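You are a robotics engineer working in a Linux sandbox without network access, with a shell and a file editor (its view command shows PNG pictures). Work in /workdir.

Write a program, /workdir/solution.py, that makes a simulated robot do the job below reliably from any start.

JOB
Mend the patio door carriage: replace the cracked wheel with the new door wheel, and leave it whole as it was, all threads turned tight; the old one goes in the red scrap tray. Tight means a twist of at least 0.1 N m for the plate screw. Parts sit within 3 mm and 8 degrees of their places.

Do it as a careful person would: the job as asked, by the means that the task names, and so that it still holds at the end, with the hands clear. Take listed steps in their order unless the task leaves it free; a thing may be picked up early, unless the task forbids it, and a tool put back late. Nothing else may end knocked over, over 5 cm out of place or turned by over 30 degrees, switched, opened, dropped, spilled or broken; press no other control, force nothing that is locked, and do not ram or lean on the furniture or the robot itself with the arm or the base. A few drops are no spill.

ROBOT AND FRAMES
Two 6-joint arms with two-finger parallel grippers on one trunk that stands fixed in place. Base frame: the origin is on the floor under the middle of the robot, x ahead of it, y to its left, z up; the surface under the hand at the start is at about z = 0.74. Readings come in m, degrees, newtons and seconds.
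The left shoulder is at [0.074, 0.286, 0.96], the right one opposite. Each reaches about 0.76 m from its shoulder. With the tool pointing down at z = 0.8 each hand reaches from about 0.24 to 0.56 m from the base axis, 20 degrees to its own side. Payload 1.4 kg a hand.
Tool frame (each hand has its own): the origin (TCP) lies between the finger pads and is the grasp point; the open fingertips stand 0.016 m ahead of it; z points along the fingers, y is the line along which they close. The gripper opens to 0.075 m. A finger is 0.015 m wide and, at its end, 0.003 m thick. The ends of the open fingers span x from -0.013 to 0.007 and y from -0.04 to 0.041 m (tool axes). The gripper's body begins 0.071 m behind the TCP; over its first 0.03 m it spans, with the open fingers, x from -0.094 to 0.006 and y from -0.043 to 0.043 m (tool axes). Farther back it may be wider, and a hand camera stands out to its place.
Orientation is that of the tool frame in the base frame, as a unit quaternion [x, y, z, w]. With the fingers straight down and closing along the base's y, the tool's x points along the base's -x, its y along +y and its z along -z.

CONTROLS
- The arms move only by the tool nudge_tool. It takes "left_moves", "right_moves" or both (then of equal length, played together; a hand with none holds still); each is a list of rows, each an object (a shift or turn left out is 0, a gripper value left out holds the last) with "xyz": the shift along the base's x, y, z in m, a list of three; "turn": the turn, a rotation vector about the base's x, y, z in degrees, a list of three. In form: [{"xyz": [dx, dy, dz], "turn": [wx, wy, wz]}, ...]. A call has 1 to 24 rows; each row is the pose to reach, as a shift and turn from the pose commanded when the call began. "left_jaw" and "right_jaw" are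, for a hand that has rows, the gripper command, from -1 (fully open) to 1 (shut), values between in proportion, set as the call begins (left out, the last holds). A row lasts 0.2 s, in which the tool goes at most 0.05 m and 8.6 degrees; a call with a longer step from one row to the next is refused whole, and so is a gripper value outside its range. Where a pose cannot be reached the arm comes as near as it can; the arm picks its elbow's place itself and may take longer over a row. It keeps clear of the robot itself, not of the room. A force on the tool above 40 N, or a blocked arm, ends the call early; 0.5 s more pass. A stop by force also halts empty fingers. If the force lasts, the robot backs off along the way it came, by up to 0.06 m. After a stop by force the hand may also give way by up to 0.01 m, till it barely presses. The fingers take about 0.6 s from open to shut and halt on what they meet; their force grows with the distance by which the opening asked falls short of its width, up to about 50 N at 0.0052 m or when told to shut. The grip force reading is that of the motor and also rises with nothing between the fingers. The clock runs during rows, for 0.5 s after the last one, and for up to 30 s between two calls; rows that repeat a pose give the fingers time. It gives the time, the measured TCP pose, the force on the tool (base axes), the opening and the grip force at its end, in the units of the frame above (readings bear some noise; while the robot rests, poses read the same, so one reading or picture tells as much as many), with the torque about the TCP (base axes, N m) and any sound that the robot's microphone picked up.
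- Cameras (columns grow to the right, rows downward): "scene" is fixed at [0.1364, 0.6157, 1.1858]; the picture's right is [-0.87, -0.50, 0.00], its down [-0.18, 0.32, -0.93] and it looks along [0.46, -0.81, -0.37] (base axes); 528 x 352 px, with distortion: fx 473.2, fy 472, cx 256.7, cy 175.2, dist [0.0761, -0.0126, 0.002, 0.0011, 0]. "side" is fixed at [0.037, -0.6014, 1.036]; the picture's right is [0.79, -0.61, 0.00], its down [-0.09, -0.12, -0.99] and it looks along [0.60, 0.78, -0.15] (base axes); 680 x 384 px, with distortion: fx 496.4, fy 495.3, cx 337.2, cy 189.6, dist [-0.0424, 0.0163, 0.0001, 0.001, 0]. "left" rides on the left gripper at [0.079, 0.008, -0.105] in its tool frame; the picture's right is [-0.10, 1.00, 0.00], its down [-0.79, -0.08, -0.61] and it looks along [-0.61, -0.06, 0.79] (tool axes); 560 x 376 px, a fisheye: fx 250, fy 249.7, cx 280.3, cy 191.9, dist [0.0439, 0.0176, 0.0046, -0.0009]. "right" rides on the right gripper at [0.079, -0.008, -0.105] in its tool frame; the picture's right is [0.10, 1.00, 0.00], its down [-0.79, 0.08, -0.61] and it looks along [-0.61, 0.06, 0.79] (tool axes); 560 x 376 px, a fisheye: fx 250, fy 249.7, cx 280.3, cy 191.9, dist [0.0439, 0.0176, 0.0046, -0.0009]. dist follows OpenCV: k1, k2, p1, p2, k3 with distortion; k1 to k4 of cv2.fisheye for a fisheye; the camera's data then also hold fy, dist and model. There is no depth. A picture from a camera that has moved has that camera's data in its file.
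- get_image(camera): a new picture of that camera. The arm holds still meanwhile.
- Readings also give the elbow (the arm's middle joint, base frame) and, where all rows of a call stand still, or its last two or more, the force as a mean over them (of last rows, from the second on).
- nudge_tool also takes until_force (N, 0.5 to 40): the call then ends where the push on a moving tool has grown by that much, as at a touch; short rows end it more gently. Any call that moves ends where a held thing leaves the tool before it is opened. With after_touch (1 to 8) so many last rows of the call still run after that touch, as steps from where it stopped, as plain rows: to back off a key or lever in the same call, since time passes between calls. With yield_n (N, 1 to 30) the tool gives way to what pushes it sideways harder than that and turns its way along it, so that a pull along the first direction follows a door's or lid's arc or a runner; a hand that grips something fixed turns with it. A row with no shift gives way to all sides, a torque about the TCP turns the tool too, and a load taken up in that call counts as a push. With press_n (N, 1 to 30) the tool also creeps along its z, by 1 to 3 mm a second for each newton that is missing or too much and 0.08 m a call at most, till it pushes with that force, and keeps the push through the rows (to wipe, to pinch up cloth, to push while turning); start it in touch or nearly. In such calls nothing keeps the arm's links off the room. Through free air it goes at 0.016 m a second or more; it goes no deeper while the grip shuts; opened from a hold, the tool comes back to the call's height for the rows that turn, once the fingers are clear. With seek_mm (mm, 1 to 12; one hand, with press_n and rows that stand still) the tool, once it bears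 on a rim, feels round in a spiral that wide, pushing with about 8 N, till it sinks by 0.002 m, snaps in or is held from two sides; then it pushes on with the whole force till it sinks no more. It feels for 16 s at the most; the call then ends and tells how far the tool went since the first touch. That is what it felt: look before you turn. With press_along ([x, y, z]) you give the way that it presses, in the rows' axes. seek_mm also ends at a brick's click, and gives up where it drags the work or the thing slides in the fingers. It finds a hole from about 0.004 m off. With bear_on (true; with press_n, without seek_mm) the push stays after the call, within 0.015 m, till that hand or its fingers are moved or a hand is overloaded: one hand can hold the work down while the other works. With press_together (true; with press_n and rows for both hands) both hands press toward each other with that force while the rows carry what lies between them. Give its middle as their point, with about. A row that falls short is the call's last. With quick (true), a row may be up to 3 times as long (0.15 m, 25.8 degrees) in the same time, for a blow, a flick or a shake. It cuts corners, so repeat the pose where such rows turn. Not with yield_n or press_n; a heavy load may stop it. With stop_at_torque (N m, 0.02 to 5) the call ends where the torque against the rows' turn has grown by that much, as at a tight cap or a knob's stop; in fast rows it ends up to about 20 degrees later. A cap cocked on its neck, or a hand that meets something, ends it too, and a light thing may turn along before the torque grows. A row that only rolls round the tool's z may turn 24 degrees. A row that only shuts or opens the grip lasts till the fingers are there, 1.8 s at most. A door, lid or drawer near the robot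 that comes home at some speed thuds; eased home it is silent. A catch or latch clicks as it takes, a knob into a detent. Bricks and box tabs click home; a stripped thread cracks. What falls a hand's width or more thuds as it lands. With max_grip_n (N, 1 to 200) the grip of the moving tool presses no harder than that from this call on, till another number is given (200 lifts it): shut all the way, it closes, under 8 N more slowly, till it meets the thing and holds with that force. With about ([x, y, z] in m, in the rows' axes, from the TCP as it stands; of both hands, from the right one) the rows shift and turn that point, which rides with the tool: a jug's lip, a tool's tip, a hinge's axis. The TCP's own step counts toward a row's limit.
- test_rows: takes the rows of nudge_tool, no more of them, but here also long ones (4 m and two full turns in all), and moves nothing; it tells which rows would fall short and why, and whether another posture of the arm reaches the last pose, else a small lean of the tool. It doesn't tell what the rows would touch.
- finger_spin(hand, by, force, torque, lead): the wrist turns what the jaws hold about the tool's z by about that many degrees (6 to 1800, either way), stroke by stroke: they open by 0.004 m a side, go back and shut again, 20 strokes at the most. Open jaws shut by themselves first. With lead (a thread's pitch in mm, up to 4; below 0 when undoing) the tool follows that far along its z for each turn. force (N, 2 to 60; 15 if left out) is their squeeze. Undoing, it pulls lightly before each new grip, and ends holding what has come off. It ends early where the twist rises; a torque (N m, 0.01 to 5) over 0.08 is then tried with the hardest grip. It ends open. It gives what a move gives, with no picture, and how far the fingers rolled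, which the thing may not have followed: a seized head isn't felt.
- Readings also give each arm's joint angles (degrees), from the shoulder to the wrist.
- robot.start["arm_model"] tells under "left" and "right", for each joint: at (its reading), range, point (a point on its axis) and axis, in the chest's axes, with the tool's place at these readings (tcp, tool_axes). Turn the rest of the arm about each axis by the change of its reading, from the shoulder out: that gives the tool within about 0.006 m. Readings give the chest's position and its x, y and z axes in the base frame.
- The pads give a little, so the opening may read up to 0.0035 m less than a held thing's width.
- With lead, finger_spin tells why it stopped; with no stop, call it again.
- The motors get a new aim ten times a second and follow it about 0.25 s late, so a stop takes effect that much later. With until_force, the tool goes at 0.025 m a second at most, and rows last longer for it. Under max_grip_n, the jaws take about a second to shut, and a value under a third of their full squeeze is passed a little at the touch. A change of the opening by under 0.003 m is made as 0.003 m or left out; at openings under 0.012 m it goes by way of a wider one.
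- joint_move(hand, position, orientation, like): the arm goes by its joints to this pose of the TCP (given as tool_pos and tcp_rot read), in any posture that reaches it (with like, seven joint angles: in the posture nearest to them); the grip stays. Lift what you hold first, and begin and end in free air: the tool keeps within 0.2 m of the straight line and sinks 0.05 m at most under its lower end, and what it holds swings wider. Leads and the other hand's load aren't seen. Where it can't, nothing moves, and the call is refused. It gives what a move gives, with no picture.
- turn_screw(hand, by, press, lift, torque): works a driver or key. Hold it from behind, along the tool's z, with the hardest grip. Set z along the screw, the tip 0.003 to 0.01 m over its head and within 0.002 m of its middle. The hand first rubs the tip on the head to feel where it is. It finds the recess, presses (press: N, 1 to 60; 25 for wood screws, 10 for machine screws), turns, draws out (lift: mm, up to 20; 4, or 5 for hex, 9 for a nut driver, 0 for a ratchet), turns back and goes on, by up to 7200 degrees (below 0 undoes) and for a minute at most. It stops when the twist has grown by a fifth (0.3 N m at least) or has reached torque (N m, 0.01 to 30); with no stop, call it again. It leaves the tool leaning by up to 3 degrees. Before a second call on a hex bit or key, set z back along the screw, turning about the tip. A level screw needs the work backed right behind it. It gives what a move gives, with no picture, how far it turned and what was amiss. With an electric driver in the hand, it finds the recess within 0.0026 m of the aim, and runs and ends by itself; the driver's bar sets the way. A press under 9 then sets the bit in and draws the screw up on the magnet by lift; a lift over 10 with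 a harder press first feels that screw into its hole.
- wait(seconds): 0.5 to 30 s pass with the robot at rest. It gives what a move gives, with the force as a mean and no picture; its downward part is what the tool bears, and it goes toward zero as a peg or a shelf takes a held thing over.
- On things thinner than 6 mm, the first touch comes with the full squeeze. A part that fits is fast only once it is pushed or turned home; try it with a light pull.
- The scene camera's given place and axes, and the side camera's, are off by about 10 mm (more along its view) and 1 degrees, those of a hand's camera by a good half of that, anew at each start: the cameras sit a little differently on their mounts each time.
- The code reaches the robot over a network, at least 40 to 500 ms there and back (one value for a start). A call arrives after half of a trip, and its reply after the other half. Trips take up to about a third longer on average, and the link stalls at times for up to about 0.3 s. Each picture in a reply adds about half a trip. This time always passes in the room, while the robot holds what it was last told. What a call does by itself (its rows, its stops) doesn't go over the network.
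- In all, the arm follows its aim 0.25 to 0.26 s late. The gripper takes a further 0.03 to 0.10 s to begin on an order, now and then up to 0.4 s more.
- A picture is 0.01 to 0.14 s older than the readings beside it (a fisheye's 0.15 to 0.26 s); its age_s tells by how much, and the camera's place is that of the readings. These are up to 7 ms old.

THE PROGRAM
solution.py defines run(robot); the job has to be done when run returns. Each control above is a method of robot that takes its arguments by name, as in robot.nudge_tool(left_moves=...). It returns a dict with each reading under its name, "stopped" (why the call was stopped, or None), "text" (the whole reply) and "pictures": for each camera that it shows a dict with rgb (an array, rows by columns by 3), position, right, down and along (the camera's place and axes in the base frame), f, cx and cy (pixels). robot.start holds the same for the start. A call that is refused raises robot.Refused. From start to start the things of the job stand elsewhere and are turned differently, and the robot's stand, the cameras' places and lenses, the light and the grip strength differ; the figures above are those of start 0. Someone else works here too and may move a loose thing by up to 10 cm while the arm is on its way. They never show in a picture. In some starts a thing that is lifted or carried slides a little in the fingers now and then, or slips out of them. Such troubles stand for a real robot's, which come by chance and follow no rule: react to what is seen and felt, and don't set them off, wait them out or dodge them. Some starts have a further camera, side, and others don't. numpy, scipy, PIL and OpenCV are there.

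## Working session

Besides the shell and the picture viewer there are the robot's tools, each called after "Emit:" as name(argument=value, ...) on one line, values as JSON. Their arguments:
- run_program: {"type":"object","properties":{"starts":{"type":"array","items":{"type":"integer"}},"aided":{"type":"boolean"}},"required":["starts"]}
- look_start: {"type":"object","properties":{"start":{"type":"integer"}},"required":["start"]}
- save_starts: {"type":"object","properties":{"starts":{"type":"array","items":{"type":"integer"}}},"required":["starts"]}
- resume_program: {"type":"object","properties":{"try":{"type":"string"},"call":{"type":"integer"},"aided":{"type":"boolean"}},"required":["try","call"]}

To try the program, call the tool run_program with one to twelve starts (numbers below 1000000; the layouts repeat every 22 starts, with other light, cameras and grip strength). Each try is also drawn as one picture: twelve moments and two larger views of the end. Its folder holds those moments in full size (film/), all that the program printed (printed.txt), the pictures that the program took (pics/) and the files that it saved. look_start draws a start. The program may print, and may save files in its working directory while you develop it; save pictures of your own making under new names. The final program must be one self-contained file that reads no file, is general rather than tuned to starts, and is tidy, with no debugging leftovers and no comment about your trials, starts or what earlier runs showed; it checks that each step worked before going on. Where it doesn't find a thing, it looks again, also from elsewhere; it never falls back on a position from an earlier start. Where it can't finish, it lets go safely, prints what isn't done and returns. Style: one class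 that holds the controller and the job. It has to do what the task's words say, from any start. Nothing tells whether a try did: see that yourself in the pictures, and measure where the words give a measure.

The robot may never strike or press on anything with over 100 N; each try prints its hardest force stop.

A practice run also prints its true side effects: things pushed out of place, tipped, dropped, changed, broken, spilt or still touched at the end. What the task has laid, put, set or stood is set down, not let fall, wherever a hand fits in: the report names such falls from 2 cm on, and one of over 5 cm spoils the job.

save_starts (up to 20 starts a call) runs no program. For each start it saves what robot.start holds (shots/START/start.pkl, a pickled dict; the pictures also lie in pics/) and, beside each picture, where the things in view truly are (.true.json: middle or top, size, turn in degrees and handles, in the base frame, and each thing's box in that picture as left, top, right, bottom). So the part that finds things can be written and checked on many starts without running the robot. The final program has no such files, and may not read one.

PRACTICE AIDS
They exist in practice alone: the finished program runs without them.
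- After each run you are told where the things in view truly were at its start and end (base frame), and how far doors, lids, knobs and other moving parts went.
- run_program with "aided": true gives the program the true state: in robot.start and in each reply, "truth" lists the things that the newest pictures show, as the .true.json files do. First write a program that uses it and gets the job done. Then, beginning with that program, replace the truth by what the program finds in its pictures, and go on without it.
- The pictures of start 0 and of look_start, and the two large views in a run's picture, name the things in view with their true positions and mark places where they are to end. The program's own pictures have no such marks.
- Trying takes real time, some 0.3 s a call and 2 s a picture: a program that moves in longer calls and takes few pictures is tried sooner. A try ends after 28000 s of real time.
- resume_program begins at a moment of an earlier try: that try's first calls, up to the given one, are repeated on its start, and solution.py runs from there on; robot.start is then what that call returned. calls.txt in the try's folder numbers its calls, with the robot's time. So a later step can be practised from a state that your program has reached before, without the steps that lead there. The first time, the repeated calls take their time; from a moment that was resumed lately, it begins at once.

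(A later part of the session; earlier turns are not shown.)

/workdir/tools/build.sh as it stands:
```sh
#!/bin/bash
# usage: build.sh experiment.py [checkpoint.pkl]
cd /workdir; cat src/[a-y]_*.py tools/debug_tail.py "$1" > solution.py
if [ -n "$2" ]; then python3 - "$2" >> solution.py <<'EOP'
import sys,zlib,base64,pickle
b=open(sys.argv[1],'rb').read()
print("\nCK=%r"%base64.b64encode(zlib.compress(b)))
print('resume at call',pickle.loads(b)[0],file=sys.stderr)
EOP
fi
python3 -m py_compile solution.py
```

```bash
cd /workdir && sed -n 331,620p src/f_job.py; cat tools/debug_tail.py; cat exp/e16.py
```

```text
        self.settle("right", goal(start, pitch), wiggle=0.6)
        self.grip("right", 0, 15)
        self.move("right", *(goal(yaw, pitch) for yaw in np.linspace(start, end, 7)))
        self.grip("right", OPEN)
        self.move("right", goal(end, pitch) @ pose((0, 0, -0.06)))
        driver["at"] = standing((0, 0, BLOCK_FLOOR), end - faces - wanted)

    def take_driver(self):
        if self.held("right") == "driver" and not self.things["driver"]["way"]:
            return
        self.stow_driver()
        self.see_driver(0.055, 0.02)
        goal = self.where("driver") @ self.driver_grip()
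        self.settle("right", goal, wiggle=0.6)
        if abs(self.grip("right", 0) - KINDS["driver"]["width"]) > 3 * MM:
            self.grip("right", OPEN)
            self.move("right", goal @ pose((0, 0, -0.06)))
            raise Trouble("the fingers missed the driver")
        self.put("driver", self.where("driver"), "right")
        clear = self.wield(raised(self.where("driver"), BLOCK_TOP + 0.012))
        self.move("right", self.tool("right"), clear, stride=0.012, load=KINDS["driver"]["weight"])
        log_truth(self, "lifted driver")

    def side_pose(self, point):
        """A pose, clear of the right hand, from which the left hand's camera sees the driver's tip at this point."""
        points, right = gripper_points(75)[0], gripper_solids(42) + CAMERA
        for away, yaw in product((0.11, 0.15, 0.2, 0.25, 0.3, 0.35), (-75, -62, -50, -90)):
            goal = standing((*point[:2], 0.9), yaw * DEG) @ hand_pose((-away, 0, 0), 0, 55 * DEG)
            swept = np.vstack([apply(raised(goal, height), points) for height in (0, 0.04, 0.08, 0.13)])
            if distance(swept, right, self.tool("right")).min() > 0.018 and self.room("left", goal) > 2:
                return goal
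        return None

    def watch_driver(self, work):
        """Returns the place of the held driver's tip in the frame of the work, as both hands' cameras see it."""
        goal = self.side_pose(self.where("driver")[:3, 3])
        if goal is not None and norm(gap(goal, self.tool("left"))[:3]) > 0.06:
            self.travel("left", goal)
        views = [self.look(hand) for hand in HANDS]
        for view, doubt in zip(views, (ON_BENCH / 4, None)):
            if work == "block" and self.edges_shown(view, work) > 40:
                self.sight(view, work, doubt)
        if not self.refine(views, "driver", spread(2, 1), self.tool("right")[:3, 3], (1, 3)):
            raise Trouble("the driver can't be made out in the hand")
        log_truth(self, "watched")
        return (inv(self.where(work)) @ self.where("driver"))[:3, 3]

    def steer(self, work, at, within):
        """Brings the held driver to a pose in the frame of the work, till both hands' cameras see its tip there."""
        for _ in range(4):
            self.watch_driver(work)
            goal = self.wield(self.where(work) @ at)
            if not self.align("right", goal, self.things["driver"]["at"][:3, 3], within):
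                return

    def insert_driver(self):
        """Stands the held driver in its block."""
        self.make_way("right")
        self.travel("right", self.in_block(BLOCK_TOP + 0.02, 0.07) @ self.driver_grip(), exactly=True)
        view = self.look("right")
        self.find_held(view)
        if not self.sight(view, "block", ON_BENCH):
            raise Trouble("the block is not where it was", "block")
        self.travel("right", self.wield(self.in_block(BLOCK_TOP + 0.016)), exactly=True)
        self.steer("block", pose((0, 0, BLOCK_TOP + 0.007)), 1.5 * MM)
        self.move("right", self.wield(self.in_block(BLOCK_TOP - 0.016)), stride=0.006)
        tip = self.watch_driver("block")
        log("in the block", np.round(tip / MM, 1))
        if tip[2] > BLOCK_TOP - 0.006 or norm(tip[:2]) > 0.007:
            raise Trouble("the driver doesn't go into its hole")
        self.make_way("right")
        self.move("right", self.wield(self.in_block(BLOCK_FLOOR + 0.002)), stride=0.012)
        self.move("right", self.wield(self.in_block()), load=0.0)
        self.release("right", "block", OPEN)
        self.things["driver"]["at"] = standing((0, 0, BLOCK_FLOOR), heading(self.things["driver"]["at"]))
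        self.move("right", self.tool("right") @ pose((0, 0, -0.05)))

    def stow_driver(self):
        """Sees to it that the driver stands in its block, facing the robot, even if it has fallen."""
        driver = self.things["driver"]
        if driver["by"] is None or driver["way"]:
            self.carry("driver", RIGHTING_WAYS, [self.in_block(BLOCK_TOP)])
        if driver["by"] == "right":
            self.insert_driver()
        self.make_way("right")
        self.grip("right", OPEN)
        for _ in range(5):
            self.see_driver(0.1, 0.035)
            log_truth(self, "stowed", round(heading(driver["at"]) / DEG))
            if abs(heading(driver["at"])) < 15 * DEG:
                return
            self.turn_driver()
        raise Trouble("the driver doesn't turn in its block")

    def bar_shows(self, view):
        """Which way the bar is set, by the coloured end that stands far out; 0 if neither does."""
        ends = apply(self.where("driver"), [[(side * x, 0.004, 0.1025) for x in (0.0235, 0.025, 0.0265)] for side in (-1, 1)])
        red, green = (colours(view, end)[colour].mean() for end, colour in zip(ends, ("red", "green")))
        log("bar", red, green)
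        return 0 if abs(red - green) < 0.3 else UNDO if green > red else TIGHTEN

    def set_bar(self, way):
        """The left hand squeezes the driver's bar over: red end in to undo, green end in to tighten."""
        driver = self.things["driver"]
        shown = standing((0.43, -0.03, 1.03), 20 * DEG) @ pose(rotvec=(25 * DEG, 0, 0)) @ pose((0, 0, -0.164))
        self.travel("right", shown @ inv(driver["at"]), exactly=True)
        self.find_held(self.snap("right"))
        in_hand = driver["at"]
        self.note_bar(None)
        self.grip("left", OPEN)
        self.move("left", self.where("driver") @ bar_pinch(way, 0.13))
        try:
            for force in (6, 15, 30, None):
                self.settle("left", self.where("driver") @ bar_pinch(way, 0.05))
                view = self.snap("left")
                if not self.refine([view], "driver", spread(3, 1.5), self.tool("right")[:3, 3], (1, 3)):
                    raise Trouble("the left hand can't make out the driver")
                if self.bar_shows(view) == way:
                    self.note_bar(way)
                    return
                if force:
                    self.align("left", self.where("driver") @ bar_pinch(way, 0.045), within=1.5 * MM)
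                    self.move("left", self.where("driver") @ bar_pinch(way, 0), stride=0.01)
                    log_truth(self, "at the bar")
                    self.grip("left", 0, force)
                    log_truth(self, "pinched", self.width("left"))
                    self.grip("left", OPEN)
                    self.move("left", self.where("driver") @ bar_pinch(way, 0.04), stride=0.015)
            raise Trouble("the bar doesn't go over")
        finally:
            self.move("left", self.where("driver") @ bar_pinch(way, 0.13))
            driver["at"] = in_hand
            self.make_way("right")

    def bit_goal(self, index, height, back=0.0, turn=0.0):
        """The tool's pose for the bit at this height over where it sits in a tight screw."""
        return self.wield(self.over_screw(index, HEAD_TOP - RECESS + height) @ standing((-back, 0, 0), turn))

    def bit(self, index):
        """How far the bit is from where it sits in a tight screw."""
        return self.on_carriage("driver") - (*SCREWS[index], HEAD_TOP - RECESS)

    def set_bit(self, index):
        """Sets the bit lightly in a screw's recess."""
        rise = self.screw_rise[index]
        self.make_way("right")
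        self.travel("right", self.bit_goal(index, 0.032, 0.06), exactly=True)
        view = self.look("right")
        self.find_body(view)
        self.find_held(view)
        self.travel("right", self.bit_goal(index, rise + 0.016), exactly=True)
        self.steer("body", inv(self.where("body")) @ self.over_screw(index, HEAD_TOP - RECESS + rise + 0.0065), 1.0 * MM)
        log_truth(self, "over the screw")
        aim = self.sink("right", self.bit_goal(index, rise + 0.001), 0.003, self.things["driver"]["at"][:3, 3])
        log_truth(self, "down")
        self.move("right", raised(aim, -0.002 - rise / 2), stride=0.003)
        log_truth(self, "rubbed")
        self.move("right", self.bit_goal(index, self.bit(index)[2]), load=KINDS["driver"]["weight"] - 2.5)
        log_truth(self, "set in")
        self.watch_driver("body")
        if norm(self.bit(index)[:2]) > 2.2 * MM:
            raise Trouble("the bit missed the recess")

    def draw_bit(self, index, way):
        """Takes the bit out of a screw. After tightening it is wedged till the twist is taken off it."""
        height = self.bit(index)[2]
        for turn in (4, 2, 6, 0, 8) if way == TIGHTEN else (0,):
            self.move("right", self.bit_goal(index, height, turn=turn * DEG), load=KINDS["driver"]["weight"] - 1)
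            self.move("right", self.bit_goal(index, height + 0.008, turn=turn * DEG), stride=0.004,
                      load=KINDS["driver"]["weight"], wiggle=0.5 if way == TIGHTEN else 0)
            log_truth(self, "drawn", turn, self.state["right_torque"], self.state["right_wrist_force"])
            if self.bit(index)[2] > height + 0.004:
                break
        self.move("right", self.bit_goal(index, 0.03), stride=0.008)

    def turn_screw(self, index, way):
        """Presses on a screw, which makes the driver run, till the screw is out of its thread or the clutch trips."""
        self.set_bit(index)
        self.move("right", self.bit_goal(index, THREAD / 2), load=KINDS["driver"]["weight"] - 14)
        track, tripped, steady = [], False, False
        while len(track) < 20 and not tripped and not steady:
            track.append(self.bit(index))
            log_truth(self, "running", self.state["right_torque"], self.state["right_wrist_force"])
            tripped = way == TIGHTEN and "click" in self.state["text"]
            steady = len(track) > 5 and np.ptp(track[-4 if way == UNDO else -6:], axis=0).max() < 0.6 * MM
            if norm((track[-1] - track[0])[:2]) > 5 * MM:
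                break
            self.pause(0.5)
        tight = tripped or self.state["right_torque"][2] > 0.15
        self.move("right", self.bit_goal(index, track[-1][2] + 0.001), load=KINDS["driver"]["weight"] - 2)
        try:
            self.watch_driver("body")
            end = self.bit(index)
            log_truth(self, "eased", np.round(end / MM, 1), tripped, steady, tight)
        finally:
            self.draw_bit(index, way)
        log_truth(self, "off the screw")
        done = steady and end[2] > 0.4 * THREAD if way == UNDO else tight and end[2] < 0.4 * THREAD
        if not done or norm(end[:2]) > 3 * MM:
            raise Trouble("the screw didn't go all the way")
        self.screw_rise[index] = THREAD if way == UNDO else 0.0

    def turn_screws(self, way):
        """Undoes or tightens both screws. After trouble with one of them, the other comes first."""
        self.take_driver()
        if self.bar != way:
            self.set_bar(way)
        for index in list(self.screw_order):
            if (self.screw_rise[index] > 0) == (way == TIGHTEN):
                self.screw_order = [1 - index, index]
                self.turn_screw(index, way)
        self.screw_order = [0, 1]

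    # ------------------------------------------------------------ the job

    def take_stock(self):
        """Looks whether the loose things still stand where they did."""
        next(self.lookouts("right"))
        view = self.look("right")
        for name in ("block", "tray", "new wheel"):
            if self.edges_shown(view, name) > 40 and not self.sight(view, name, ON_BENCH):
                self.find(name, views=[view])

    def back_off(self):
        """Lifts both hands off the work."""
        for hand in HANDS:
            name, here = self.held(hand), self.tool(hand)
            self.load[hand] = KINDS[name]["weight"] if name else 0.0
            if (self.where(name) if name else here)[2, 3] < BENCH + 0.08:
                self.move(hand, here, self.within_reach(hand, raised(here, 0.035)), stride=0.01)

    def park(self):
        for hand in HANDS:
            self.make_way(hand)

    def attempt(self, step, *arguments):
        trouble = None
        for _ in range(12):
            try:
                if trouble:
                    self.back_off()
                    if trouble.lost:
                        self.find_again(trouble.lost)
                return step(*arguments)
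            except Trouble as error:
                print(f"Trying again: {error}.")
                trouble = error
        raise Unfinished(str(trouble))

    def steps(self):
        return [("find the carriage and the things round it", self.survey),
                ("undo the plate's screws", self.turn_screws, UNDO),
                ("put the driver down", self.stow_driver),
                ("look over the bench", self.take_stock),
                ("take the plate off", self.take_off, "plate", (-0.12, -0.02, 0)),
                ("take the spacer off", self.take_off, "spacer", (-0.1, 0.13, 0)),
                ("scrap the cracked wheel", self.scrap, "cracked wheel"),
                ("fit the new wheel", self.slip_on, "new wheel"),
                ("fit the spacer", self.slip_on, "spacer"),
                ("fit the plate", self.slip_on, "plate"),
                ("tighten the plate's screws", self.turn_screws, TIGHTEN),
                ("put the driver back", self.stow_driver),
                ("take the hands away", self.park)]

    def let_go(self):
        """Puts down whatever the hands hold, as well as can be, and takes them away."""
        steps = [(self.back_off,)]
        for name in filter(None, map(self.held, HANDS)):
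            steps.append((self.stow_driver,) if name == "driver" else
                         (self.lay_aside, name, self.free_spots(name, self.where(name)[:3, 3])))
        for step in steps + [(self.park,)]:
            try:
                self.attempt(*step)
            except (Unfinished, self.robot.Refused) as error:
                print(f"While letting go: {error}.")

    def work(self):
        steps = self.steps()
        for count, (_, *step) in enumerate(steps):
            try:
                self.attempt(*step)
            except (Unfinished, self.robot.Refused) as error:
                print(f"Stopping: {error}. Not done: {', '.join(each[0] for each in steps[count:-1])}.")
                self.let_go()
                return
        print("The carriage is mended.")


def run(robot):
    CarriageMender(robot).work()


import pickle, base64, zlib, traceback, time
np.set_printoptions(precision=4,suppress=True,linewidth=200)
def fmt(g): return np.round(np.r_[g[:3]/MM,g[3:]/DEG],1).tolist()
_log=open('log.txt','w')
def log(*a): print(*a,file=_log,flush=True)
_print=print
def print(*a,**k):
    _print(*a,**k)
    if 'file' not in k: log('PRINT',*a)
class Counted:
    def __init__(s,robot,n=0): s.r=robot; s.n=n; s.start=robot.start; s.Refused=robot.Refused; s.last=robot.start; s.truth=robot.start.get('truth',[])
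    def __getattr__(s,k):
        f=getattr(s.r,k)
        def g(**a):
            out=f(**a); s.n+=1; s.last=out; s.truth=out.get('truth',[])
            return out
        return g
def _state(m): 
    d={k:v for k,v in m.__dict__.items() if k not in('robot',)}
    d['state']={k:v for k,v in d['state'].items() if k!='pictures'}
    d['things']={n:{k:v for k,v in t.items() if k in('at','by','way') or (n,k)==('driver','shape')} for n,t in d['things'].items()}
    return d
def checkpoint(m,name):
    pickle.dump((m.robot.n,_state(m)),open(f'ck_{name}.pkl','wb')); log('=== checkpoint',name,'call',m.robot.n,'clock',m.state['clock'],'cpu',round(time.process_time()))
def restore(robot):
    n,d=pickle.loads(zlib.decompress(base64.b64decode(CK)))
    m=CarriageMender.__new__(CarriageMender); m.__dict__.update(d); m.robot=Counted(robot,n)
    m.things={n:{**KINDS[n],'way':None,**t} for n,t in m.things.items()}
    m.__dict__.setdefault('bar',None); m.__dict__.setdefault('screw_order',[0,1])
    m.__dict__.setdefault('used_spots',[])
    return m
def log_view(m,view):
    log('snap',view['hand'],'v_%d'%m.robot.n)
    pickle.dump(({k:v for k,v in view.items() if k not in('edge maps','image','screens')},_state(m)),open(f'v_{m.robot.n}.pkl','wb'))
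def tail(m):
    import re
    L=[l for l in m.state['text'].split('\n') if not re.match(r'(clock|left_|right_|chest |(left|right) joints allow)',l)]
    return ' '.join(L)[:200]
def log_play(m,hand,rows,options):
    log('      play',m.robot.n,hand,len(rows),fmt(gap(m.command(hand,m.angles[hand]),m.sent[hand])),m.state[hand+'_wrist_force'],m.width(hand),m.state['stopped'] or '',options or '',tail(m))
def log_truth(m,what,*a):
    est=''
    for h in HANDS:
        n=m.held(h)
        if n: est+=f' {n}@{np.round(apply(inv(m.where("body")),m.where(n)[:3,3])/MM,1).tolist()}'
    log('>>',what,*a,est,tail(m))
    T=m.robot.truth
    b=[t for t in T if t['name']=='carriage body']
    if b: m.body_truth=np.array(b[0]['centre'][:2]+[BENCH])
    o=getattr(m,'body_truth',np.zeros(3))
    skip=('leaflet','red scrap tray')
    if T: log('      T',' | '.join(f"{t['name'][-7:] if t['name'][:3]!='way' else 'bar'} {np.round((np.array(t.get('pivot',t.get('centre')))-o)/MM).astype(int).tolist()} {t.get('tilt',t.get('now'))}" for t in T if t['name'] not in skip and 'centre' in t))
def develop(robot,first=None,last=99):
    if 'CK' in globals(): m=restore(robot); first=m.next_step if first is None else first
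    else:
        m=CarriageMender(Counted(robot)); first=0
    try:
        for i,(what,*step) in list(enumerate(m.steps()))[first:last]:
            log('#####',i,what); m.attempt(*step); m.next_step=i+1; checkpoint(m,'%02d'%(i+1))
            if i==0:
                for n in ('stand','block','tray','new wheel','leaflet'): log(n,m.where(n)[:3,3],round(heading(m.where(n))/DEG))
    except Exception as e:
        print(traceback.format_exc()[-400:] if not isinstance(e,Unfinished) else 'Unfinished: %s'%e)
    return m

def dropper(thing,index,part):
    """practice only: lets the thing go during its index-th move"""
    plain=CarriageMender.play; seen=[0]
    def play(self,hand,poses,**o):
        if self.held(hand)==thing and not o and seen[0]>=0:
            seen[0]+=1
            if seen[0]==index:
                seen[0]=-1
                k=max(1,int(len(poses)*part)); plain(self,hand,poses[:k])
                log('DROP at',self.where(thing)[:3,3])
                self.grip(hand,self.width(hand)+0.006); self.pause(1); 
                plain(self,hand,[self.sent[hand]]*2,**{hand+'_jaw':1.0}); log_truth(self,'dropped')
                return 'the held thing left the tool'
        return plain(self,hand,poses,**o)
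    CarriageMender.play=play

def dropper_by_distance(thing,metres,skip=0):
    """practice only: lets the thing go after it has been carried so far"""
    plain=CarriageMender.play; left=[metres]
    def play(self,hand,poses,**o):
        if self.held(hand)==thing and not o and left[0] is not None and getattr(self,'next_step',0)>=skip:
            last=self.sent[hand]
            for k,p in enumerate(poses):
                left[0]-=norm(p[:3,3]-last[:3,3]); last=p
                if left[0]<0:
                    left[0]=None; plain(self,hand,poses[:k+1])
                    log('DROP at',self.where(thing)[:3,3]); print('DROP',thing,np.round(self.where(thing)[:3,3],3))
                    self.grip(hand,self.width(hand)+0.006); self.pause(1)
                    plain(self,hand,[self.sent[hand]]*2,**{hand+'_jaw':1.0}); log_truth(self,'dropped')
                    return 'the held thing left the tool'
        return plain(self,hand,poses,**o)
    CarriageMender.play=play
def seeded(robot): return np.random.default_rng(int(abs(sum(robot.start['right_joint angles'])*1000)))
def run(robot):
    dropper_by_distance('driver',seeded(robot).uniform(0.06,0.95)); m=develop(robot,None,1)
    try:
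        def upto():
            m.take_driver()
            if m.bar!=UNDO: m.set_bar(UNDO)
            m.travel('right',m.bit_goal(0,0.032,0.06)); m.travel('right',m.bit_goal(0,0.016));m.travel('right',m.bit_goal(1,0.032,0.06))
        m.attempt(upto); m.attempt(m.stow_driver)
    except Exception as e: print(traceback.format_exc()[-400:] if not isinstance(e,Unfinished) else 'Unfinished: %s'%e)
```

```bash
cd /workdir && tools/build.sh exp/full.py && tail -5 solution.py
```

```text
        print(traceback.format_exc()[-400:] if not isinstance(e,Unfinished) else 'Unfinished: %s'%e)
    return m
def run(robot):
    develop(robot,None,LAST)
LAST=16
```

Emit:
run_program(starts=[22,24,30,41,39,28,34,40,25,43], aided=true)

```text
start 22: the program ran to its end; ended at 843 s after 420 calls; force stops 0; side effects: none; picture: runs/039_start22/film.png
truly, at the start (base frame, m): door wheel middle [0.6, -0.029, 0.748], turned 132.0 degrees; door wheel middle [0.484, -0.14, 0.764], turned -90.0 degrees; side plate middle [0.49, -0.1, 0.788], turned -90.0 degrees; plate screw middle [0.49, -0.006, 0.782], turned -90.0 degrees; plate screw middle [0.49, -0.194, 0.782], turned -90.0 degrees; cracked wheel middle [0.484, -0.06, 0.764], turned -90.0 degrees; red scrap tray top [0.536, 0.13, 0.744], turned -34.0 degrees; carriage body middle [0.49, -0.1, 0.767], turned -90.0 degrees; electric cross screwdriver middle [0.6, -0.343, 0.899], turned -94.0 degrees; way bar (green end pushed in: it drives in; red: o middle [0.595, -0.343, 0.848], slid to 0.005 (shut -0.005, open 0.005); scrap tray middle [0.536, 0.13, 0.754], turned -124.0 degrees; electric cross screwdriver shaft middle [0.6, -0.344, 0.795], turned to -0.0 degrees (shut 0.0, open 360.0); tool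 block middle [0.601, -0.344, 0.775], turned -94.0 degrees
truly, at the end (base frame, m): door wheel middle [0.484, -0.06, 0.764], turned 118.0 degrees; door wheel middle [0.484, -0.14, 0.764], turned -90.0 degrees; side plate middle [0.49, -0.099, 0.788], turned -90.0 degrees; plate screw middle [0.49, -0.006, 0.782], turned -62.0 degrees; plate screw middle [0.49, -0.194, 0.782], turned 173.0 degrees; cracked wheel middle [0.538, 0.129, 0.752], turned -120.0 degrees; red scrap tray top [0.536, 0.13, 0.744], turned -34.0 degrees; electric cross screwdriver middle [0.601, -0.344, 0.899], turned -94.0 degrees; way bar (green end pushed in: it drives in; red: o middle [0.596, -0.344, 0.848], slid to 0.005 (shut -0.005, open 0.005); electric cross screwdriver shaft middle [0.601, -0.344, 0.795], turned to 6204.0 degrees (shut 0.0, open 360.0); tool block middle [0.601, -0.344, 0.775], turned -94.0 degrees; scrap tray middle [0.536, 0.13, 0.754], turned -124.0 degrees; carriage body middle [0.49, -0.1, 0.767], turned -90.0 degrees
truly, parts that move: way bar (green end pushed in: it drives in; red: o slides from -5 (shut) to 5 (open) mm: 5 at the start, -5 to 5 on the way, 5 at the end; electric cross screwdriver shaft turns from 0 (shut) to 360 (open) degrees: -0 at the start, -0 to 9446.1 on the way, 6204 at the end

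start 24: the program ran to its end; ended at 949 s after 392 calls; force stops 0; side effects: none; picture: runs/039_start24/film.png
truly, at the start (base frame, m): door wheel middle [0.371, -0.125, 0.748], turned -103.0 degrees; door wheel middle [0.484, -0.04, 0.764], turned -90.0 degrees; side plate middle [0.49, 0.0, 0.788], turned -90.0 degrees; plate screw middle [0.49, 0.094, 0.782], turned -90.0 degrees; cracked wheel middle [0.484, 0.04, 0.764], turned -90.0 degrees; red scrap tray top [0.611, 0.108, 0.744], turned -124.0 degrees; carriage body middle [0.49, 0.0, 0.767], turned -90.0 degrees; scrap tray middle [0.611, 0.108, 0.754], turned 146.0 degrees; electric cross screwdriver middle [0.6, -0.225, 0.899], turned -117.0 degrees; way bar (green end pushed in: it drives in; red: o middle [0.596, -0.223, 0.848], slid to 0.005 (shut -0.005, open 0.005); electric cross screwdriver shaft middle [0.601, -0.225, 0.795], turned to -0.0 degrees (shut 0.0, open 360.0); tool block middle [0.601, -0.226, 0.775], turned -117.0 degrees
truly, at the end (base frame, m): door wheel middle [0.484, 0.04, 0.764], turned -124.0 degrees; door wheel middle [0.484, -0.04, 0.764], turned -90.0 degrees; side plate middle [0.49, 0.0, 0.788], turned -90.0 degrees; plate screw middle [0.49, 0.094, 0.782], turned 7.0 degrees; plate screw middle [0.49, -0.094, 0.782], turned 21.0 degrees; cracked wheel middle [0.6, 0.115, 0.752], turned -137.0 degrees; red scrap tray top [0.611, 0.108, 0.744], turned -124.0 degrees; electric cross screwdriver middle [0.602, -0.227, 0.899], turned -117.0 degrees; way bar (green end pushed in: it drives in; red: o middle [0.597, -0.224, 0.849], slid to 0.005 (shut -0.005, open 0.005); electric cross screwdriver shaft middle [0.601, -0.226, 0.795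], turned to 9955.7 degrees (shut 0.0, open 360.0); tool block middle [0.601, -0.225, 0.775], turned -117.0 degrees
truly, parts that move: way bar (green end pushed in: it drives in; red: o slides from -5 (shut) to 5 (open) mm: 5 at the start, -5 to 5 on the way, 5 at the end; electric cross screwdriver shaft turns from 0 (shut) to 360 (open) degrees: -0 at the start, -0 to 13097.2 on the way, 9955.7 at the end

start 30: the program ran to its end; ended at 1014 s after 448 calls; force stops 0; side effects: none; picture: runs/039_start30/film.png
truly, at the start (base frame, m): door wheel middle [0.584, -0.009, 0.748], turned -65.0 degrees; door wheel middle [0.484, -0.14, 0.764], turned -90.0 degrees; side plate middle [0.49, -0.1, 0.788], turned -90.0 degrees; plate screw middle [0.49, -0.006, 0.782], turned -90.0 degrees; plate screw middle [0.49, -0.194, 0.782], turned -90.0 degrees; cracked wheel middle [0.484, -0.06, 0.764], turned -90.0 degrees; red scrap tray top [0.577, 0.102, 0.744], turned -2.0 degrees; electric cross screwdriver middle [0.502, -0.322, 0.899], turned -98.0 degrees; way bar (green end pushed in: it drives in; red: o middle [0.498, -0.321, 0.848], slid to 0.005 (shut -0.005, open 0.005); electric cross screwdriver shaft middle [0.503, -0.322, 0.795], turned to -0.0 degrees (shut 0.0, open 360.0); tool block middle [0.503, -0.322, 0.775], turned -98.0 degrees; carriage body middle [0.49, -0.1, 0.767], turned -90.0 degrees; scrap tray middle [0.577, 0.102, 0.754], turned -92.0 degrees
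truly, at the end (base frame, m): door wheel middle [0.484, -0.06, 0.764], turned -86.0 degrees; door wheel middle [0.484, -0.14, 0.764], turned -90.0 degrees; side plate middle [0.49, -0.1, 0.788], turned -90.0 degrees; plate screw middle [0.49, -0.006, 0.782], turned -164.0 degrees; plate screw middle [0.49, -0.194, 0.782], turned 11.0 degrees; cracked wheel middle [0.577, 0.101, 0.752], turned -119.0 degrees; red scrap tray top [0.577, 0.102, 0.744], turned -2.0 degrees; electric cross screwdriver middle [0.505, -0.323, 0.899], turned -98.0 degrees; way bar (green end pushed in: it drives in; red: o middle [0.499, -0.322, 0.849], slid to 0.005 (shut -0.005, open 0.005); electric cross screwdriver shaft middle [0.503, -0.322, 0.795], turned to 8619.8 degrees (shut 0.0, open 360.0); tool block middle [0.502, -0.322, 0.775], turned -98.0 degrees; carriage body middle [0.49, -0.1, 0.767], turned -90.0 degrees
truly, parts that move: way bar (green end pushed in: it drives in; red: o slides from -5 (shut) to 5 (open) mm: 5 at the start, -5 to 5 on the way, 5 at the end; electric cross screwdriver shaft turns from 0 (shut) to 360 (open) degrees: -0 at the start, -0 to 11799.3 on the way, 8619.8 at the end
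Trying again: the spacer is not where it was.

start 41: the program ran to its end; ended at 834 s after 388 calls; force stops 0; side effects: none; picture: runs/039_start41/film.png
truly, at the start (base frame, m): door wheel middle [0.306, -0.152, 0.748], turned -177.0 degrees; door wheel middle [0.434, -0.24, 0.764], turned -90.0 degrees; side plate middle [0.44, -0.2, 0.788], turned -90.0 degrees; plate screw middle [0.44, -0.106, 0.782], turned -90.0 degrees; plate screw middle [0.44, -0.294, 0.782], turned -90.0 degrees; cracked wheel middle [0.434, -0.16, 0.764], turned -90.0 degrees; red scrap tray top [0.563, -0.115, 0.744], turned 174.0 degrees; electric cross screwdriver middle [0.457, -0.454, 0.899], turned -109.0 degrees; way bar (green end pushed in: it drives in; red: o middle [0.453, -0.453, 0.848], slid to 0.005 (shut -0.005, open 0.005); electric cross screwdriver shaft middle [0.458, -0.454, 0.795], turned to -0.0 degrees (shut 0.0, open 360.0); tool block middle [0.458, -0.454, 0.775], turned -109.0 degrees; carriage body middle [0.44, -0.2, 0.767], turned -90.0 degrees; scrap tray middle [0.563, -0.115, 0.754], turned 84.0 degrees
truly, at the end (base frame, m): door wheel middle [0.435, -0.16, 0.764], turned 149.0 degrees; door wheel middle [0.434, -0.24, 0.764], turned -90.0 degrees; side plate middle [0.44, -0.2, 0.788], turned -90.0 degrees; plate screw middle [0.44, -0.294, 0.782], turned 42.0 degrees; cracked wheel middle [0.564, -0.116, 0.752], turned -68.0 degrees; red scrap tray top [0.563, -0.115, 0.744], turned 174.0 degrees; electric cross screwdriver middle [0.459, -0.456, 0.899], turned -109.0 degrees; way bar (green end pushed in: it drives in; red: o middle [0.453, -0.454, 0.849], slid to 0.005 (shut -0.005, open 0.005); electric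 cross screwdriver shaft middle [0.457, -0.455, 0.795], turned to 7680.7 degrees (shut 0.0, open 360.0); tool block middle [0.457, -0.454, 0.775], turned -109.0 degrees; carriage body middle [0.44, -0.2, 0.767], turned -90.0 degrees
truly, parts that move: way bar (green end pushed in: it drives in; red: o slides from -5 (shut) to 5 (open) mm: 5 at the start, -5 to 5 on the way, 5 at the end; electric cross screwdriver shaft turns from 0 (shut) to 360 (open) degrees: -0 at the start, -0 to 10737.8 on the way, 7680.7 at the end
Trying again: the spacer is not where it was.

start 39: the program ran to its end; ended at 740 s after 372 calls; force stops 0; side effects: none; picture: runs/039_start39/film.png
truly, at the start (base frame, m): door wheel middle [0.457, -0.181, 0.748], turned -127.0 degrees; door wheel middle [0.534, -0.24, 0.764], turned -90.0 degrees; side plate middle [0.54, -0.2, 0.788], turned -90.0 degrees; plate screw middle [0.54, -0.106, 0.782], turned -90.0 degrees; plate screw middle [0.54, -0.294, 0.782], turned -90.0 degrees; cracked wheel middle [0.534, -0.16, 0.764], turned -90.0 degrees; red scrap tray top [0.493, 0.01, 0.744], turned 129.0 degrees; carriage body middle [0.54, -0.2, 0.767], turned -90.0 degrees; scrap tray middle [0.493, 0.01, 0.754], turned 39.0 degrees; electric cross screwdriver middle [0.648, -0.413, 0.899], turned -72.0 degrees; way bar (green end pushed in: it drives in; red: o middle [0.644, -0.415, 0.848], slid to 0.005 (shut -0.005, open 0.005); electric cross screwdriver shaft middle [0.649, -0.413, 0.795], turned to -0.0 degrees (shut 0.0, open 360.0); tool block middle [0.649, -0.413, 0.775], turned -72.0 degrees
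truly, at the end (base frame, m): door wheel middle [0.534, -0.161, 0.764], turned -135.0 degrees; door wheel middle [0.533, -0.24, 0.764], turned -91.0 degrees; side plate middle [0.539, -0.201, 0.788], turned -90.0 degrees; plate screw middle [0.54, -0.106, 0.782], turned 47.0 degrees; plate screw middle [0.54, -0.294, 0.782], turned -29.0 degrees; cracked wheel middle [0.496, 0.012, 0.752], turned -64.0 degrees; red scrap tray top [0.493, 0.01, 0.744], turned 129.0 degrees; electric cross screwdriver middle [0.65, -0.415, 0.899], turned -72.0 degrees; way bar (green end pushed in: it drives in; red: o middle [0.645, -0.416, 0.848], slid to 0.005 (shut -0.005, open 0.005); carriage body middle [0.54, -0.2, 0.767], turned -90.0 degrees; electric cross screwdriver shaft middle [0.649, -0.413, 0.795], turned to 6124.6 degrees (shut 0.0, open 360.0)
truly, parts that move: way bar (green end pushed in: it drives in; red: o slides from -5 (shut) to 5 (open) mm: 5 at the start, -5 to 5 on the way, 5 at the end; electric cross screwdriver shaft turns from 0 (shut) to 360 (open) degrees: -0 at the start, -0 to 9290.3 on the way, 6124.6 at the end

start 28: the program ran to its end; ended at 1205 s after 621 calls; force stops 0; side effects: bog block power is still touched; picture: runs/039_start28/film.png
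truly, at the start (base frame, m): door wheel middle [0.647, -0.001, 0.748], turned -128.0 degrees; door wheel middle [0.484, -0.09, 0.764], turned -90.0 degrees; side plate middle [0.49, -0.05, 0.788], turned -90.0 degrees; plate screw middle [0.49, -0.144, 0.782], turned -90.0 degrees; cracked wheel middle [0.484, -0.01, 0.764], turned -90.0 degrees; red scrap tray top [0.418, 0.17, 0.744], turned -156.0 degrees; scrap tray middle [0.418, 0.17, 0.754], turned 114.0 degrees; carriage body middle [0.49, -0.05, 0.767], turned -90.0 degrees; electric cross screwdriver middle [0.515, -0.268, 0.899], turned -89.0 degrees; way bar (green end pushed in: it drives in; red: o middle [0.51, -0.268, 0.848], slid to 0.005 (shut -0.005, open 0.005); electric cross screwdriver shaft middle [0.515, -0.268, 0.795], turned to -0.0 degrees (shut 0.0, open 360.0); tool block middle [0.516, -0.268, 0.775], turned -89.0 degrees
truly, at the end (base frame, m): door wheel middle [0.484, -0.01, 0.764], turned -165.0 degrees; door wheel middle [0.484, -0.09, 0.764], turned -89.0 degrees; side plate middle [0.49, -0.05, 0.788], turned -91.0 degrees; plate screw middle [0.49, 0.044, 0.782], turned -12.0 degrees; plate screw middle [0.477, -0.208, 0.744], turned -79.0 degrees; cracked wheel middle [0.417, 0.17, 0.752], turned -119.0 degrees; red scrap tray top [0.417, 0.17, 0.744], turned -156.0 degrees; electric cross screwdriver middle [0.488, -0.145, 0.938], turned -71.0 degrees; way bar (green end pushed in: it drives in; red: o middle [0.483, -0.147, 0.888], slid to 0.005 (shut -0.005, open 0.005); electric cross screwdriver shaft middle [0.487, -0.146, 0.834], turned to 8136.8 degrees (shut 0.0, open 360.0); carriage body middle [0.49, -0.05, 0.767], turned -90.0 degrees; tool block middle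 [0.515, -0.268, 0.775], turned -89.0 degrees; scrap tray middle [0.417, 0.17, 0.754], turned 114.0 degrees; leaflet middle [0.833, -0.076, 0.873], turned -78.0 degrees
truly, parts that move: way bar (green end pushed in: it drives in; red: o slides from -5 (shut) to 5 (open) mm: 5 at the start, -5 to 5 on the way, 5 at the end; electric cross screwdriver shaft turns from 0 (shut) to 360 (open) degrees: -0 at the start, -0 to 9660.2 on the way, 8136.8 at the end
Trying again: the bit missed the recess.
Trying again: the bit missed the recess.
Trying again: the bit missed the recess.
Trying again: the bit missed the recess.
Trying again: the bit missed the recess.
Trying again: the bit missed the recess.
Trying again: the bit missed the recess.
Trying again: the bit missed the recess.
Trying again: the bit missed the recess.
Trying again: the bit missed the recess.
Trying again: the bit missed the recess.
Trying again: the bit missed the recess.
Unfinished: the bit missed the recess

start 34: the program ran to its end; ended at 963 s after 428 calls; force stops 0; side effects: none; picture: runs/039_start34/film.png
truly, at the start (base frame, m): door wheel middle [0.63, -0.015, 0.748], turned -135.0 degrees; door wheel middle [0.484, -0.14, 0.764], turned -90.0 degrees; side plate middle [0.49, -0.1, 0.788], turned -90.0 degrees; plate screw middle [0.49, -0.006, 0.782], turned -90.0 degrees; plate screw middle [0.49, -0.194, 0.782], turned -90.0 degrees; cracked wheel middle [0.484, -0.06, 0.764], turned -90.0 degrees; red scrap tray top [0.527, 0.141, 0.744], turned -25.0 degrees; carriage body middle [0.49, -0.1, 0.767], turned -90.0 degrees; electric cross screwdriver middle [0.56, -0.378, 0.899], turned -105.0 degrees; scrap tray middle [0.527, 0.141, 0.754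], turned -115.0 degrees; way bar (green end pushed in: it drives in; red: o middle [0.556, -0.377, 0.848], slid to 0.005 (shut -0.005, open 0.005); electric cross screwdriver shaft middle [0.561, -0.379, 0.795], turned to -0.0 degrees (shut 0.0, open 360.0); tool block middle [0.561, -0.379, 0.775], turned -105.0 degrees
truly, at the end (base frame, m): door wheel middle [0.485, -0.06, 0.764], turned -169.0 degrees; door wheel middle [0.484, -0.14, 0.764], turned -90.0 degrees; side plate middle [0.49, -0.101, 0.788], turned -90.0 degrees; plate screw middle [0.49, -0.006, 0.782], turned -90.0 degrees; plate screw middle [0.49, -0.194, 0.782], turned 104.0 degrees; cracked wheel middle [0.529, 0.141, 0.752], turned -121.0 degrees; red scrap tray top [0.527, 0.141, 0.744], turned -25.0 degrees; electric cross screwdriver middle [0.56, -0.379, 0.899], turned -105.0 degrees; way bar (green end pushed in: it drives in; red: o middle [0.555, -0.378, 0.848], slid to 0.005 (shut -0.005, open 0.005); electric cross screwdriver shaft middle [0.56, -0.379, 0.795], turned to 8335.1 degrees (shut 0.0, open 360.0); tool block middle [0.56, -0.379, 0.775], turned -105.0 degrees; carriage body middle [0.49, -0.1, 0.767], turned -90.0 degrees; scrap tray middle [0.527, 0.141, 0.754], turned -115.0 degrees
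truly, parts that move: way bar (green end pushed in: it drives in; red: o slides from -5 (shut) to 5 (open) mm: 5 at the start, -5 to 5 on the way, 5 at the end; electric cross screwdriver shaft turns from 0 (shut) to 360 (open) degrees: -0 at the start, -0 to 11455 on the way, 8335.1 at the end
Trying again: the new wheel slipped out of the fingers.
Trying again: the plate slipped out of the fingers.

start 40: the program ran to its end; ended at 1432 s after 567 calls; force stops 0; side effects: bog block power is still touched; picture: runs/039_start40/film.png
truly, at the start (base frame, m): door wheel middle [0.374, -0.301, 0.748], turned 32.0 degrees; door wheel middle [0.484, -0.19, 0.764], turned -90.0 degrees; side plate middle [0.49, -0.15, 0.788], turned -90.0 degrees; plate screw middle [0.49, -0.056, 0.782], turned -90.0 degrees; plate screw middle [0.49, -0.244, 0.782], turned -90.0 degrees; cracked wheel middle [0.484, -0.11, 0.764], turned -90.0 degrees; red scrap tray top [0.621, -0.002, 0.744], turned -3.0 degrees; electric cross screwdriver middle [0.597, -0.351, 0.899], turned -83.0 degrees; carriage body middle [0.49, -0.15, 0.767], turned -90.0 degrees; way bar (green end pushed in: it drives in; red: o middle [0.593, -0.352, 0.848], slid to 0.005 (shut -0.005, open 0.005); electric cross screwdriver shaft middle [0.598, -0.351, 0.795], turned to -0.0 degrees (shut 0.0, open 360.0); tool block middle [0.598, -0.351, 0.775], turned -83.0 degrees; scrap tray middle [0.621, -0.002, 0.754], turned -93.0 degrees
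truly, at the end (base frame, m): door wheel middle [0.484, -0.11, 0.764], turned 40.0 degrees; door wheel middle [0.484, -0.19, 0.764], turned -90.0 degrees; side plate middle [0.49, -0.15, 0.788], turned -90.0 degrees; plate screw middle [0.403, -0.068, 0.744], turned 87.0 degrees; plate screw middle [0.49, -0.244, 0.782], turned 120.0 degrees; cracked wheel middle [0.622, -0.002, 0.752], turned -73.0 degrees; red scrap tray top [0.621, -0.002, 0.744], turned -3.0 degrees; electric cross screwdriver middle [0.487, -0.058, 0.939], turned -67.0 degrees; way bar (green end pushed in: it drives in; red: o middle [0.482, -0.061, 0.888], slid to 0.005 (shut -0.005, open 0.005); electric cross screwdriver shaft middle [0.485, -0.06, 0.835], turned to 10453.4 degrees (shut 0.0, open 360.0); carriage body middle [0.49, -0.15, 0.767], turned -90.0 degrees; scrap tray middle [0.621, -0.002, 0.754], turned -93.0 degrees; leaflet middle [0.806, -0.099, 0.873], turned -92.0 degrees; tool block middle [0.599, -0.351, 0.775], turned -82.0 degrees
truly, parts that move: way bar (green end pushed in: it drives in; red: o slides from -5 (shut) to 5 (open) mm: 5 at the start, -5 to 5 on the way, 5 at the end; electric cross screwdriver shaft turns from 0 (shut) to 360 (open) degrees: -0 at the start, -0 to 12046.2 on the way, 10453.4 at the end
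Trying again: the bit missed the recess.
Trying again: the bit missed the recess.
Trying again: the bit missed the recess.
Trying again: the bit missed the recess.
Trying again: the bit missed the recess.
Trying again: the bit missed the recess.
Trying again: the bit missed the recess.
Trying again: the bit missed the recess.
Trying again: the bit missed the recess.
Trying again: the bit missed the recess.
Trying again: the bit missed the recess.
Trying again: the bit missed the recess.
Unfinished: the bit missed the recess

start 25: the program ran to its end; ended at 514 s after 230 calls; force stops 0; side effects: none; picture: runs/039_start25/film.png
truly, at the start (base frame, m): door wheel middle [0.582, 0.0, 0.748], turned -44.0 degrees; door wheel middle [0.484, -0.14, 0.764], turned -90.0 degrees; side plate middle [0.49, -0.1, 0.788], turned -90.0 degrees; plate screw middle [0.49, -0.194, 0.782], turned -90.0 degrees; cracked wheel middle [0.484, -0.06, 0.764], turned -90.0 degrees; red scrap tray top [0.509, 0.137, 0.744], turned 22.0 degrees; scrap tray middle [0.509, 0.137, 0.754], turned -68.0 degrees; carriage body middle [0.49, -0.1, 0.767], turned -90.0 degrees; electric cross screwdriver middle [0.63, -0.349, 0.899], turned -68.0 degrees; way bar (green end pushed in: it drives in; red: o middle [0.626, -0.35, 0.848], slid to 0.005 (shut -0.005, open 0.005)
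truly, at the end (base frame, m): door wheel middle [0.491, 0.04, 0.753], turned -134.0 degrees; spacer ring middle [0.392, 0.047, 0.743], turned -45.0 degrees; door wheel middle [0.484, -0.14, 0.764], turned -90.0 degrees; spacer ring middle [0.484, -0.14, 0.775], turned -90.0 degrees; side plate middle [0.365, -0.111, 0.749], turned -90.0 degrees; plate screw middle [0.366, -0.016, 0.748], turned -32.0 degrees; plate screw middle [0.366, -0.204, 0.748], turned -70.0 degrees; cracked wheel middle [0.509, 0.137, 0.752], turned -113.0 degrees; red scrap tray top [0.509, 0.138, 0.744], turned 22.0 degrees; carriage body middle [0.49, -0.1, 0.767], turned -90.0 degrees; scrap tray middle [0.509, 0.138, 0.754], turned -68.0 degrees; way bar (green end pushed in: it drives in; red: o middle [0.637, -0.347, 0.848], slid to -0.005 (shut -0.005, open 0.005); electric cross screwdriver middle [0.634, -0.35, 0.899], turned -68.0 degrees; electric cross screwdriver shaft middle [0.631, -0.349, 0.795], turned to 10902.3 degrees (shut 0.0, open 360.0); tool block middle [0.631, -0.348, 0.775], turned -68.0 degrees; leaflet middle [0.821, -0.148, 0.873], turned -83.0 degrees
truly, parts that move: way bar (green end pushed in: it drives in; red: o slides from -5 (shut) to 5 (open) mm: 5 at the start, -5 to 5 on the way, -5 at the end; electric cross screwdriver shaft turns from 0 (shut) to 360 (open) degrees: -0 at the start, -0 to 10902.3 on the way, 10902.3 at the end
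Trying again: the new wheel slipped out of the fingers.
Trying again: the new wheel is not where it was.
Unfinished: the new wheel can't be brought within reach

start 43: the program ran to its end; ended at 1044 s after 405 calls; force stops 0; side effects: none; picture: runs/039_start43/film.png
truly, at the start (base frame, m): door wheel middle [0.656, -0.072, 0.748], turned -86.0 degrees; door wheel middle [0.484, -0.14, 0.764], turned -90.0 degrees; side plate middle [0.49, -0.1, 0.788], turned -90.0 degrees; plate screw middle [0.49, -0.006, 0.782], turned -90.0 degrees; plate screw middle [0.49, -0.194, 0.782], turned -90.0 degrees; cracked wheel middle [0.484, -0.06, 0.764], turned -90.0 degrees; red scrap tray top [0.526, 0.142, 0.744], turned 19.0 degrees; electric cross screwdriver middle [0.531, -0.377, 0.899], turned -118.0 degrees; way bar (green end pushed in: it drives in; red: o middle [0.526, -0.375, 0.848], slid to 0.005 (shut -0.005, open 0.005); electric cross screwdriver shaft middle [0.531, -0.377, 0.795], turned to -0.0 degrees (shut 0.0, open 360.0); carriage body middle [0.49, -0.1, 0.767], turned -90.0 degrees; tool block middle [0.531, -0.377, 0.775], turned -118.0 degrees; scrap tray middle [0.526, 0.142, 0.754], turned -71.0 degrees
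truly, at the end (base frame, m): door wheel middle [0.485, -0.06, 0.764], turned -129.0 degrees; door wheel middle [0.484, -0.14, 0.764], turned -90.0 degrees; side plate middle [0.49, -0.1, 0.788], turned -90.0 degrees; plate screw middle [0.49, -0.006, 0.782], turned -6.0 degrees; plate screw middle [0.49, -0.194, 0.782], turned 53.0 degrees; cracked wheel middle [0.525, 0.143, 0.752], turned -119.0 degrees; red scrap tray top [0.526, 0.142, 0.744], turned 19.0 degrees; electric cross screwdriver middle [0.533, -0.379, 0.899], turned -118.0 degrees; way bar (green end pushed in: it drives in; red: o middle [0.528, -0.376, 0.849], slid to 0.005 (shut -0.005, open 0.005); electric cross screwdriver shaft middle [0.531, -0.378, 0.795], turned to 10904.5 degrees (shut 0.0, open 360.0); tool block middle [0.531, -0.377, 0.775], turned -118.0 degrees; scrap tray middle [0.526, 0.142, 0.754], turned -71.0 degrees; carriage body middle [0.49, -0.1, 0.767], turned -90.0 degrees
truly, parts that move: way bar (green end pushed in: it drives in; red: o slides from -5 (shut) to 5 (open) mm: 5 at the start, -5 to 5 on the way, 5 at the end; electric cross screwdriver shaft turns from 0 (shut) to 360 (open) degrees: -0 at the start, -0 to 14143.4 on the way, 10904.5 at the end
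```

```bash
cd /workdir && cat tools/show.sh; for r in 28 40; do echo == $r; grep -n "#####\|^      T" runs/039_start$r/log.txt | grep -o "^[0-9]*:#####.*\|^[0-9]*:\|e screw \[[^]]*\] [0-9.]*" | tr '\n' ' ' | sed 's/ \([0-9]*:\)/\n\1/g' | awk '{k=$0; sub(/^[0-9]*:/,"",k); if(k!=p) print; p=k}' | head -90; done
```

```text
#!/bin/bash
# usage: show.sh run [from-step] [keep-regex for truth]: compact log
python3 - "$@" <<'EOP'
import sys,re,os
run=sys.argv[1]; step=sys.argv[2] if len(sys.argv)>2 else None; keep=sys.argv[3] if len(sys.argv)>3 else None
import glob
f=glob.glob(f'/workdir/runs/{run}*/log.txt')[0]
on=step is None
out=[]
for l in open(f):
    l=l.rstrip()
    if l.startswith(f'##### {step} '): on=True
    if not on or re.match(r'snap|travel|body',l): continue
    if l.startswith('      T '):
        if keep: out[-1]+='  T '+' | '.join(p for p in l[8:].split(' | ') if re.search(keep,p))
        continue
    out.append(re.sub(r'^ +',' ',l))
for l in out: print(l[:int(os.environ.get('W',240))])
EOP
== 28
1:##### 0 find the carriage and the things round it
133:##### 1 undo the plate's screws
145: e screw [0, 94, 42] 0 e screw [0, -94, 42] 0
261: e screw [0, 94, 42] 0 e screw [0, -94, 43] 0
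263: e screw [0, 94, 42] 0 e screw [0, -94, 46] 0
363: e screw [0, 94, 44] 0 e screw [0, -94, 46] 0
365: e screw [0, 94, 46] 0 e screw [0, -94, 46] 0
390:##### 2 put the driver down
412: e screw [0, -94, 46] 0
453: e screw [0, 94, 46] 0 e screw [0, -94, 46] 0
455:##### 3 look over the bench
464:##### 4 take the plate off
483: e screw [0, 94, 46] 0 e screw [0, -94, 46] 0
487: e screw [0, 94, 62] 0 e screw [0, -94, 63] 0
505: e screw [-128, 78, 8] 0 e screw [-128, -110, 8] 0
512:##### 5 take the spacer off
533: e screw [-128, 78, 8] 0 e screw [-128, -110, 8] 0
563:##### 6 scrap the cracked wheel
590: e screw [-128, 78, 8] 0 e screw [-128, -110, 8] 0
618:##### 7 fit the new wheel
644: e screw [-128, 78, 8] 0 e screw [-128, -110, 8] 0
742:##### 8 fit the spacer
763: e screw [-128, 78, 8] 0 e screw [-128, -110, 8] 0
811:##### 9 fit the plate
830: e screw [-128, 78, 8] 0 e screw [-128, -110, 8] 0
834: e screw [-129, 77, 24] 0 e screw [-129, -111, 25] 0
857: e screw [1, 95, 52] 0 e screw [1, -93, 52] 0
860: e screw [0, 94, 46] 0 e screw [-7, -100, 53] 74
863: e screw [0, 94, 46] 0 e screw [-8, -100, 50] 74
872: e screw [0, 94, 46] 0 e screw [-7, -100, 50] 74
883:##### 10 tighten the plate's screws
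893: e screw [0, 94, 46] 0 e screw [-7, -100, 50] 74
985: e screw [0, 94, 46] 0 e screw [-15, -157, 4] 75
992: e screw [0, 94, 46] 0 e screw [-13, -158, 4] 76
1205: e screw [0, 94, 45] 0 e screw [-13, -158, 4] 76
1207: e screw [0, 94, 43] 0 e screw [-13, -158, 4] 76
1209: e screw [0, 94, 42] 0 e screw [-13, -158, 4] 76
1815: e screw [0, 94, 42] 0 e screw [-13, -158, 4] 76 
== 40
1:##### 0 find the carriage and the things round it
97:##### 1 undo the plate's screws
110: e screw [0, 94, 42] 0 e screw [0, -94, 42] 0
205: e screw [0, 94, 42] 0 e screw [0, -94, 44] 0
207: e screw [0, 94, 42] 0 e screw [-1, -94, 46] 0
221: e screw [0, 94, 42] 0 e screw [0, -94, 46] 0
227: e screw [0, 94, 42] 0 e screw [-1, -94, 46] 0
288: e screw [0, 94, 45] 0 e screw [-1, -94, 46] 0
290: e screw [0, 94, 46] 0 e screw [-1, -94, 46] 0
315:##### 2 put the driver down
338: e screw [0, 94, 46] 0 e screw [-1, -94, 46] 0
381:##### 3 look over the bench
390:##### 4 take the plate off
411: e screw [0, 94, 46] 0 e screw [-1, -94, 46] 0
415: e screw [1, 94, 64] 0 e screw [1, -94, 64] 0
433: e screw [-112, 112, 8] 0 e screw [-112, -76, 8] 0
440:##### 5 take the spacer off
461: e screw [-112, 111, 8] 0 e screw [-112, -77, 8] 0
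489:##### 6 scrap the cracked wheel
510: e screw [-112, 111, 8] 0 e screw [-112, -77, 8] 0
538:##### 7 fit the new wheel
560: e screw [-112, 111, 8] 0 e screw [-112, -77, 8] 0
606:##### 8 fit the spacer
631: e screw [-112, 111, 8] 0 e screw [-112, -77, 8] 0
673:##### 9 fit the plate
696: e screw [-112, 111, 8] 0 e screw [-112, -77, 8] 0
700: e screw [-110, 111, 26] 0 e screw [-110, -77, 26] 0
725: e screw [0, 93, 54] 0 e screw [0, -95, 53] 0
728: e screw [-7, 91, 48] 2 e screw [0, -94, 47] 0
731: e screw [-8, 90, 47] 1 e screw [0, -94, 46] 0
734: e screw [-7, 91, 47] 1 e screw [0, -94, 46] 0
737: e screw [-7, 90, 47] 1 e screw [0, -94, 46] 0
740: e screw [-9, 90, 47] 1 e screw [0, -94, 46] 0
749: e screw [-7, 91, 47] 0 e screw [0, -94, 46] 0
751:##### 10 tighten the plate's screws
762: e screw [-12, 91, 48] 1 e screw [0, -94, 46] 0
774: e screw [-15, 91, 48] 1 e screw [0, -94, 46] 0
854: e screw [-14, 91, 48] 1 e screw [0, -94, 46] 0
864: e screw [-15, 91, 48] 1 e screw [0, -94, 46] 0
867: e screw [-16, 91, 49] 1 e screw [0, -94, 45] 0
869: e screw [-17, 91, 49] 0 e screw [0, -94, 43] 0
871: e screw [-15, 91, 49] 0 e screw [-1, -94, 42] 0
873: e screw [-15, 91, 49] 0 e screw [0, -94, 42] 0
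881: e screw [-17, 91, 49] 1 e screw [0, -94, 42] 0
890: e screw [-18, 91, 49] 1 e screw [0, -94, 42] 0
909: e screw [-15, 88, 54] 0 e screw [0, -94, 42] 0
1064: e screw [-87, 82, 4] 76 e screw [0, -94, 42] 0
1660: e screw [-87, 82, 4] 76 e screw [0, -94, 42] 0 
```

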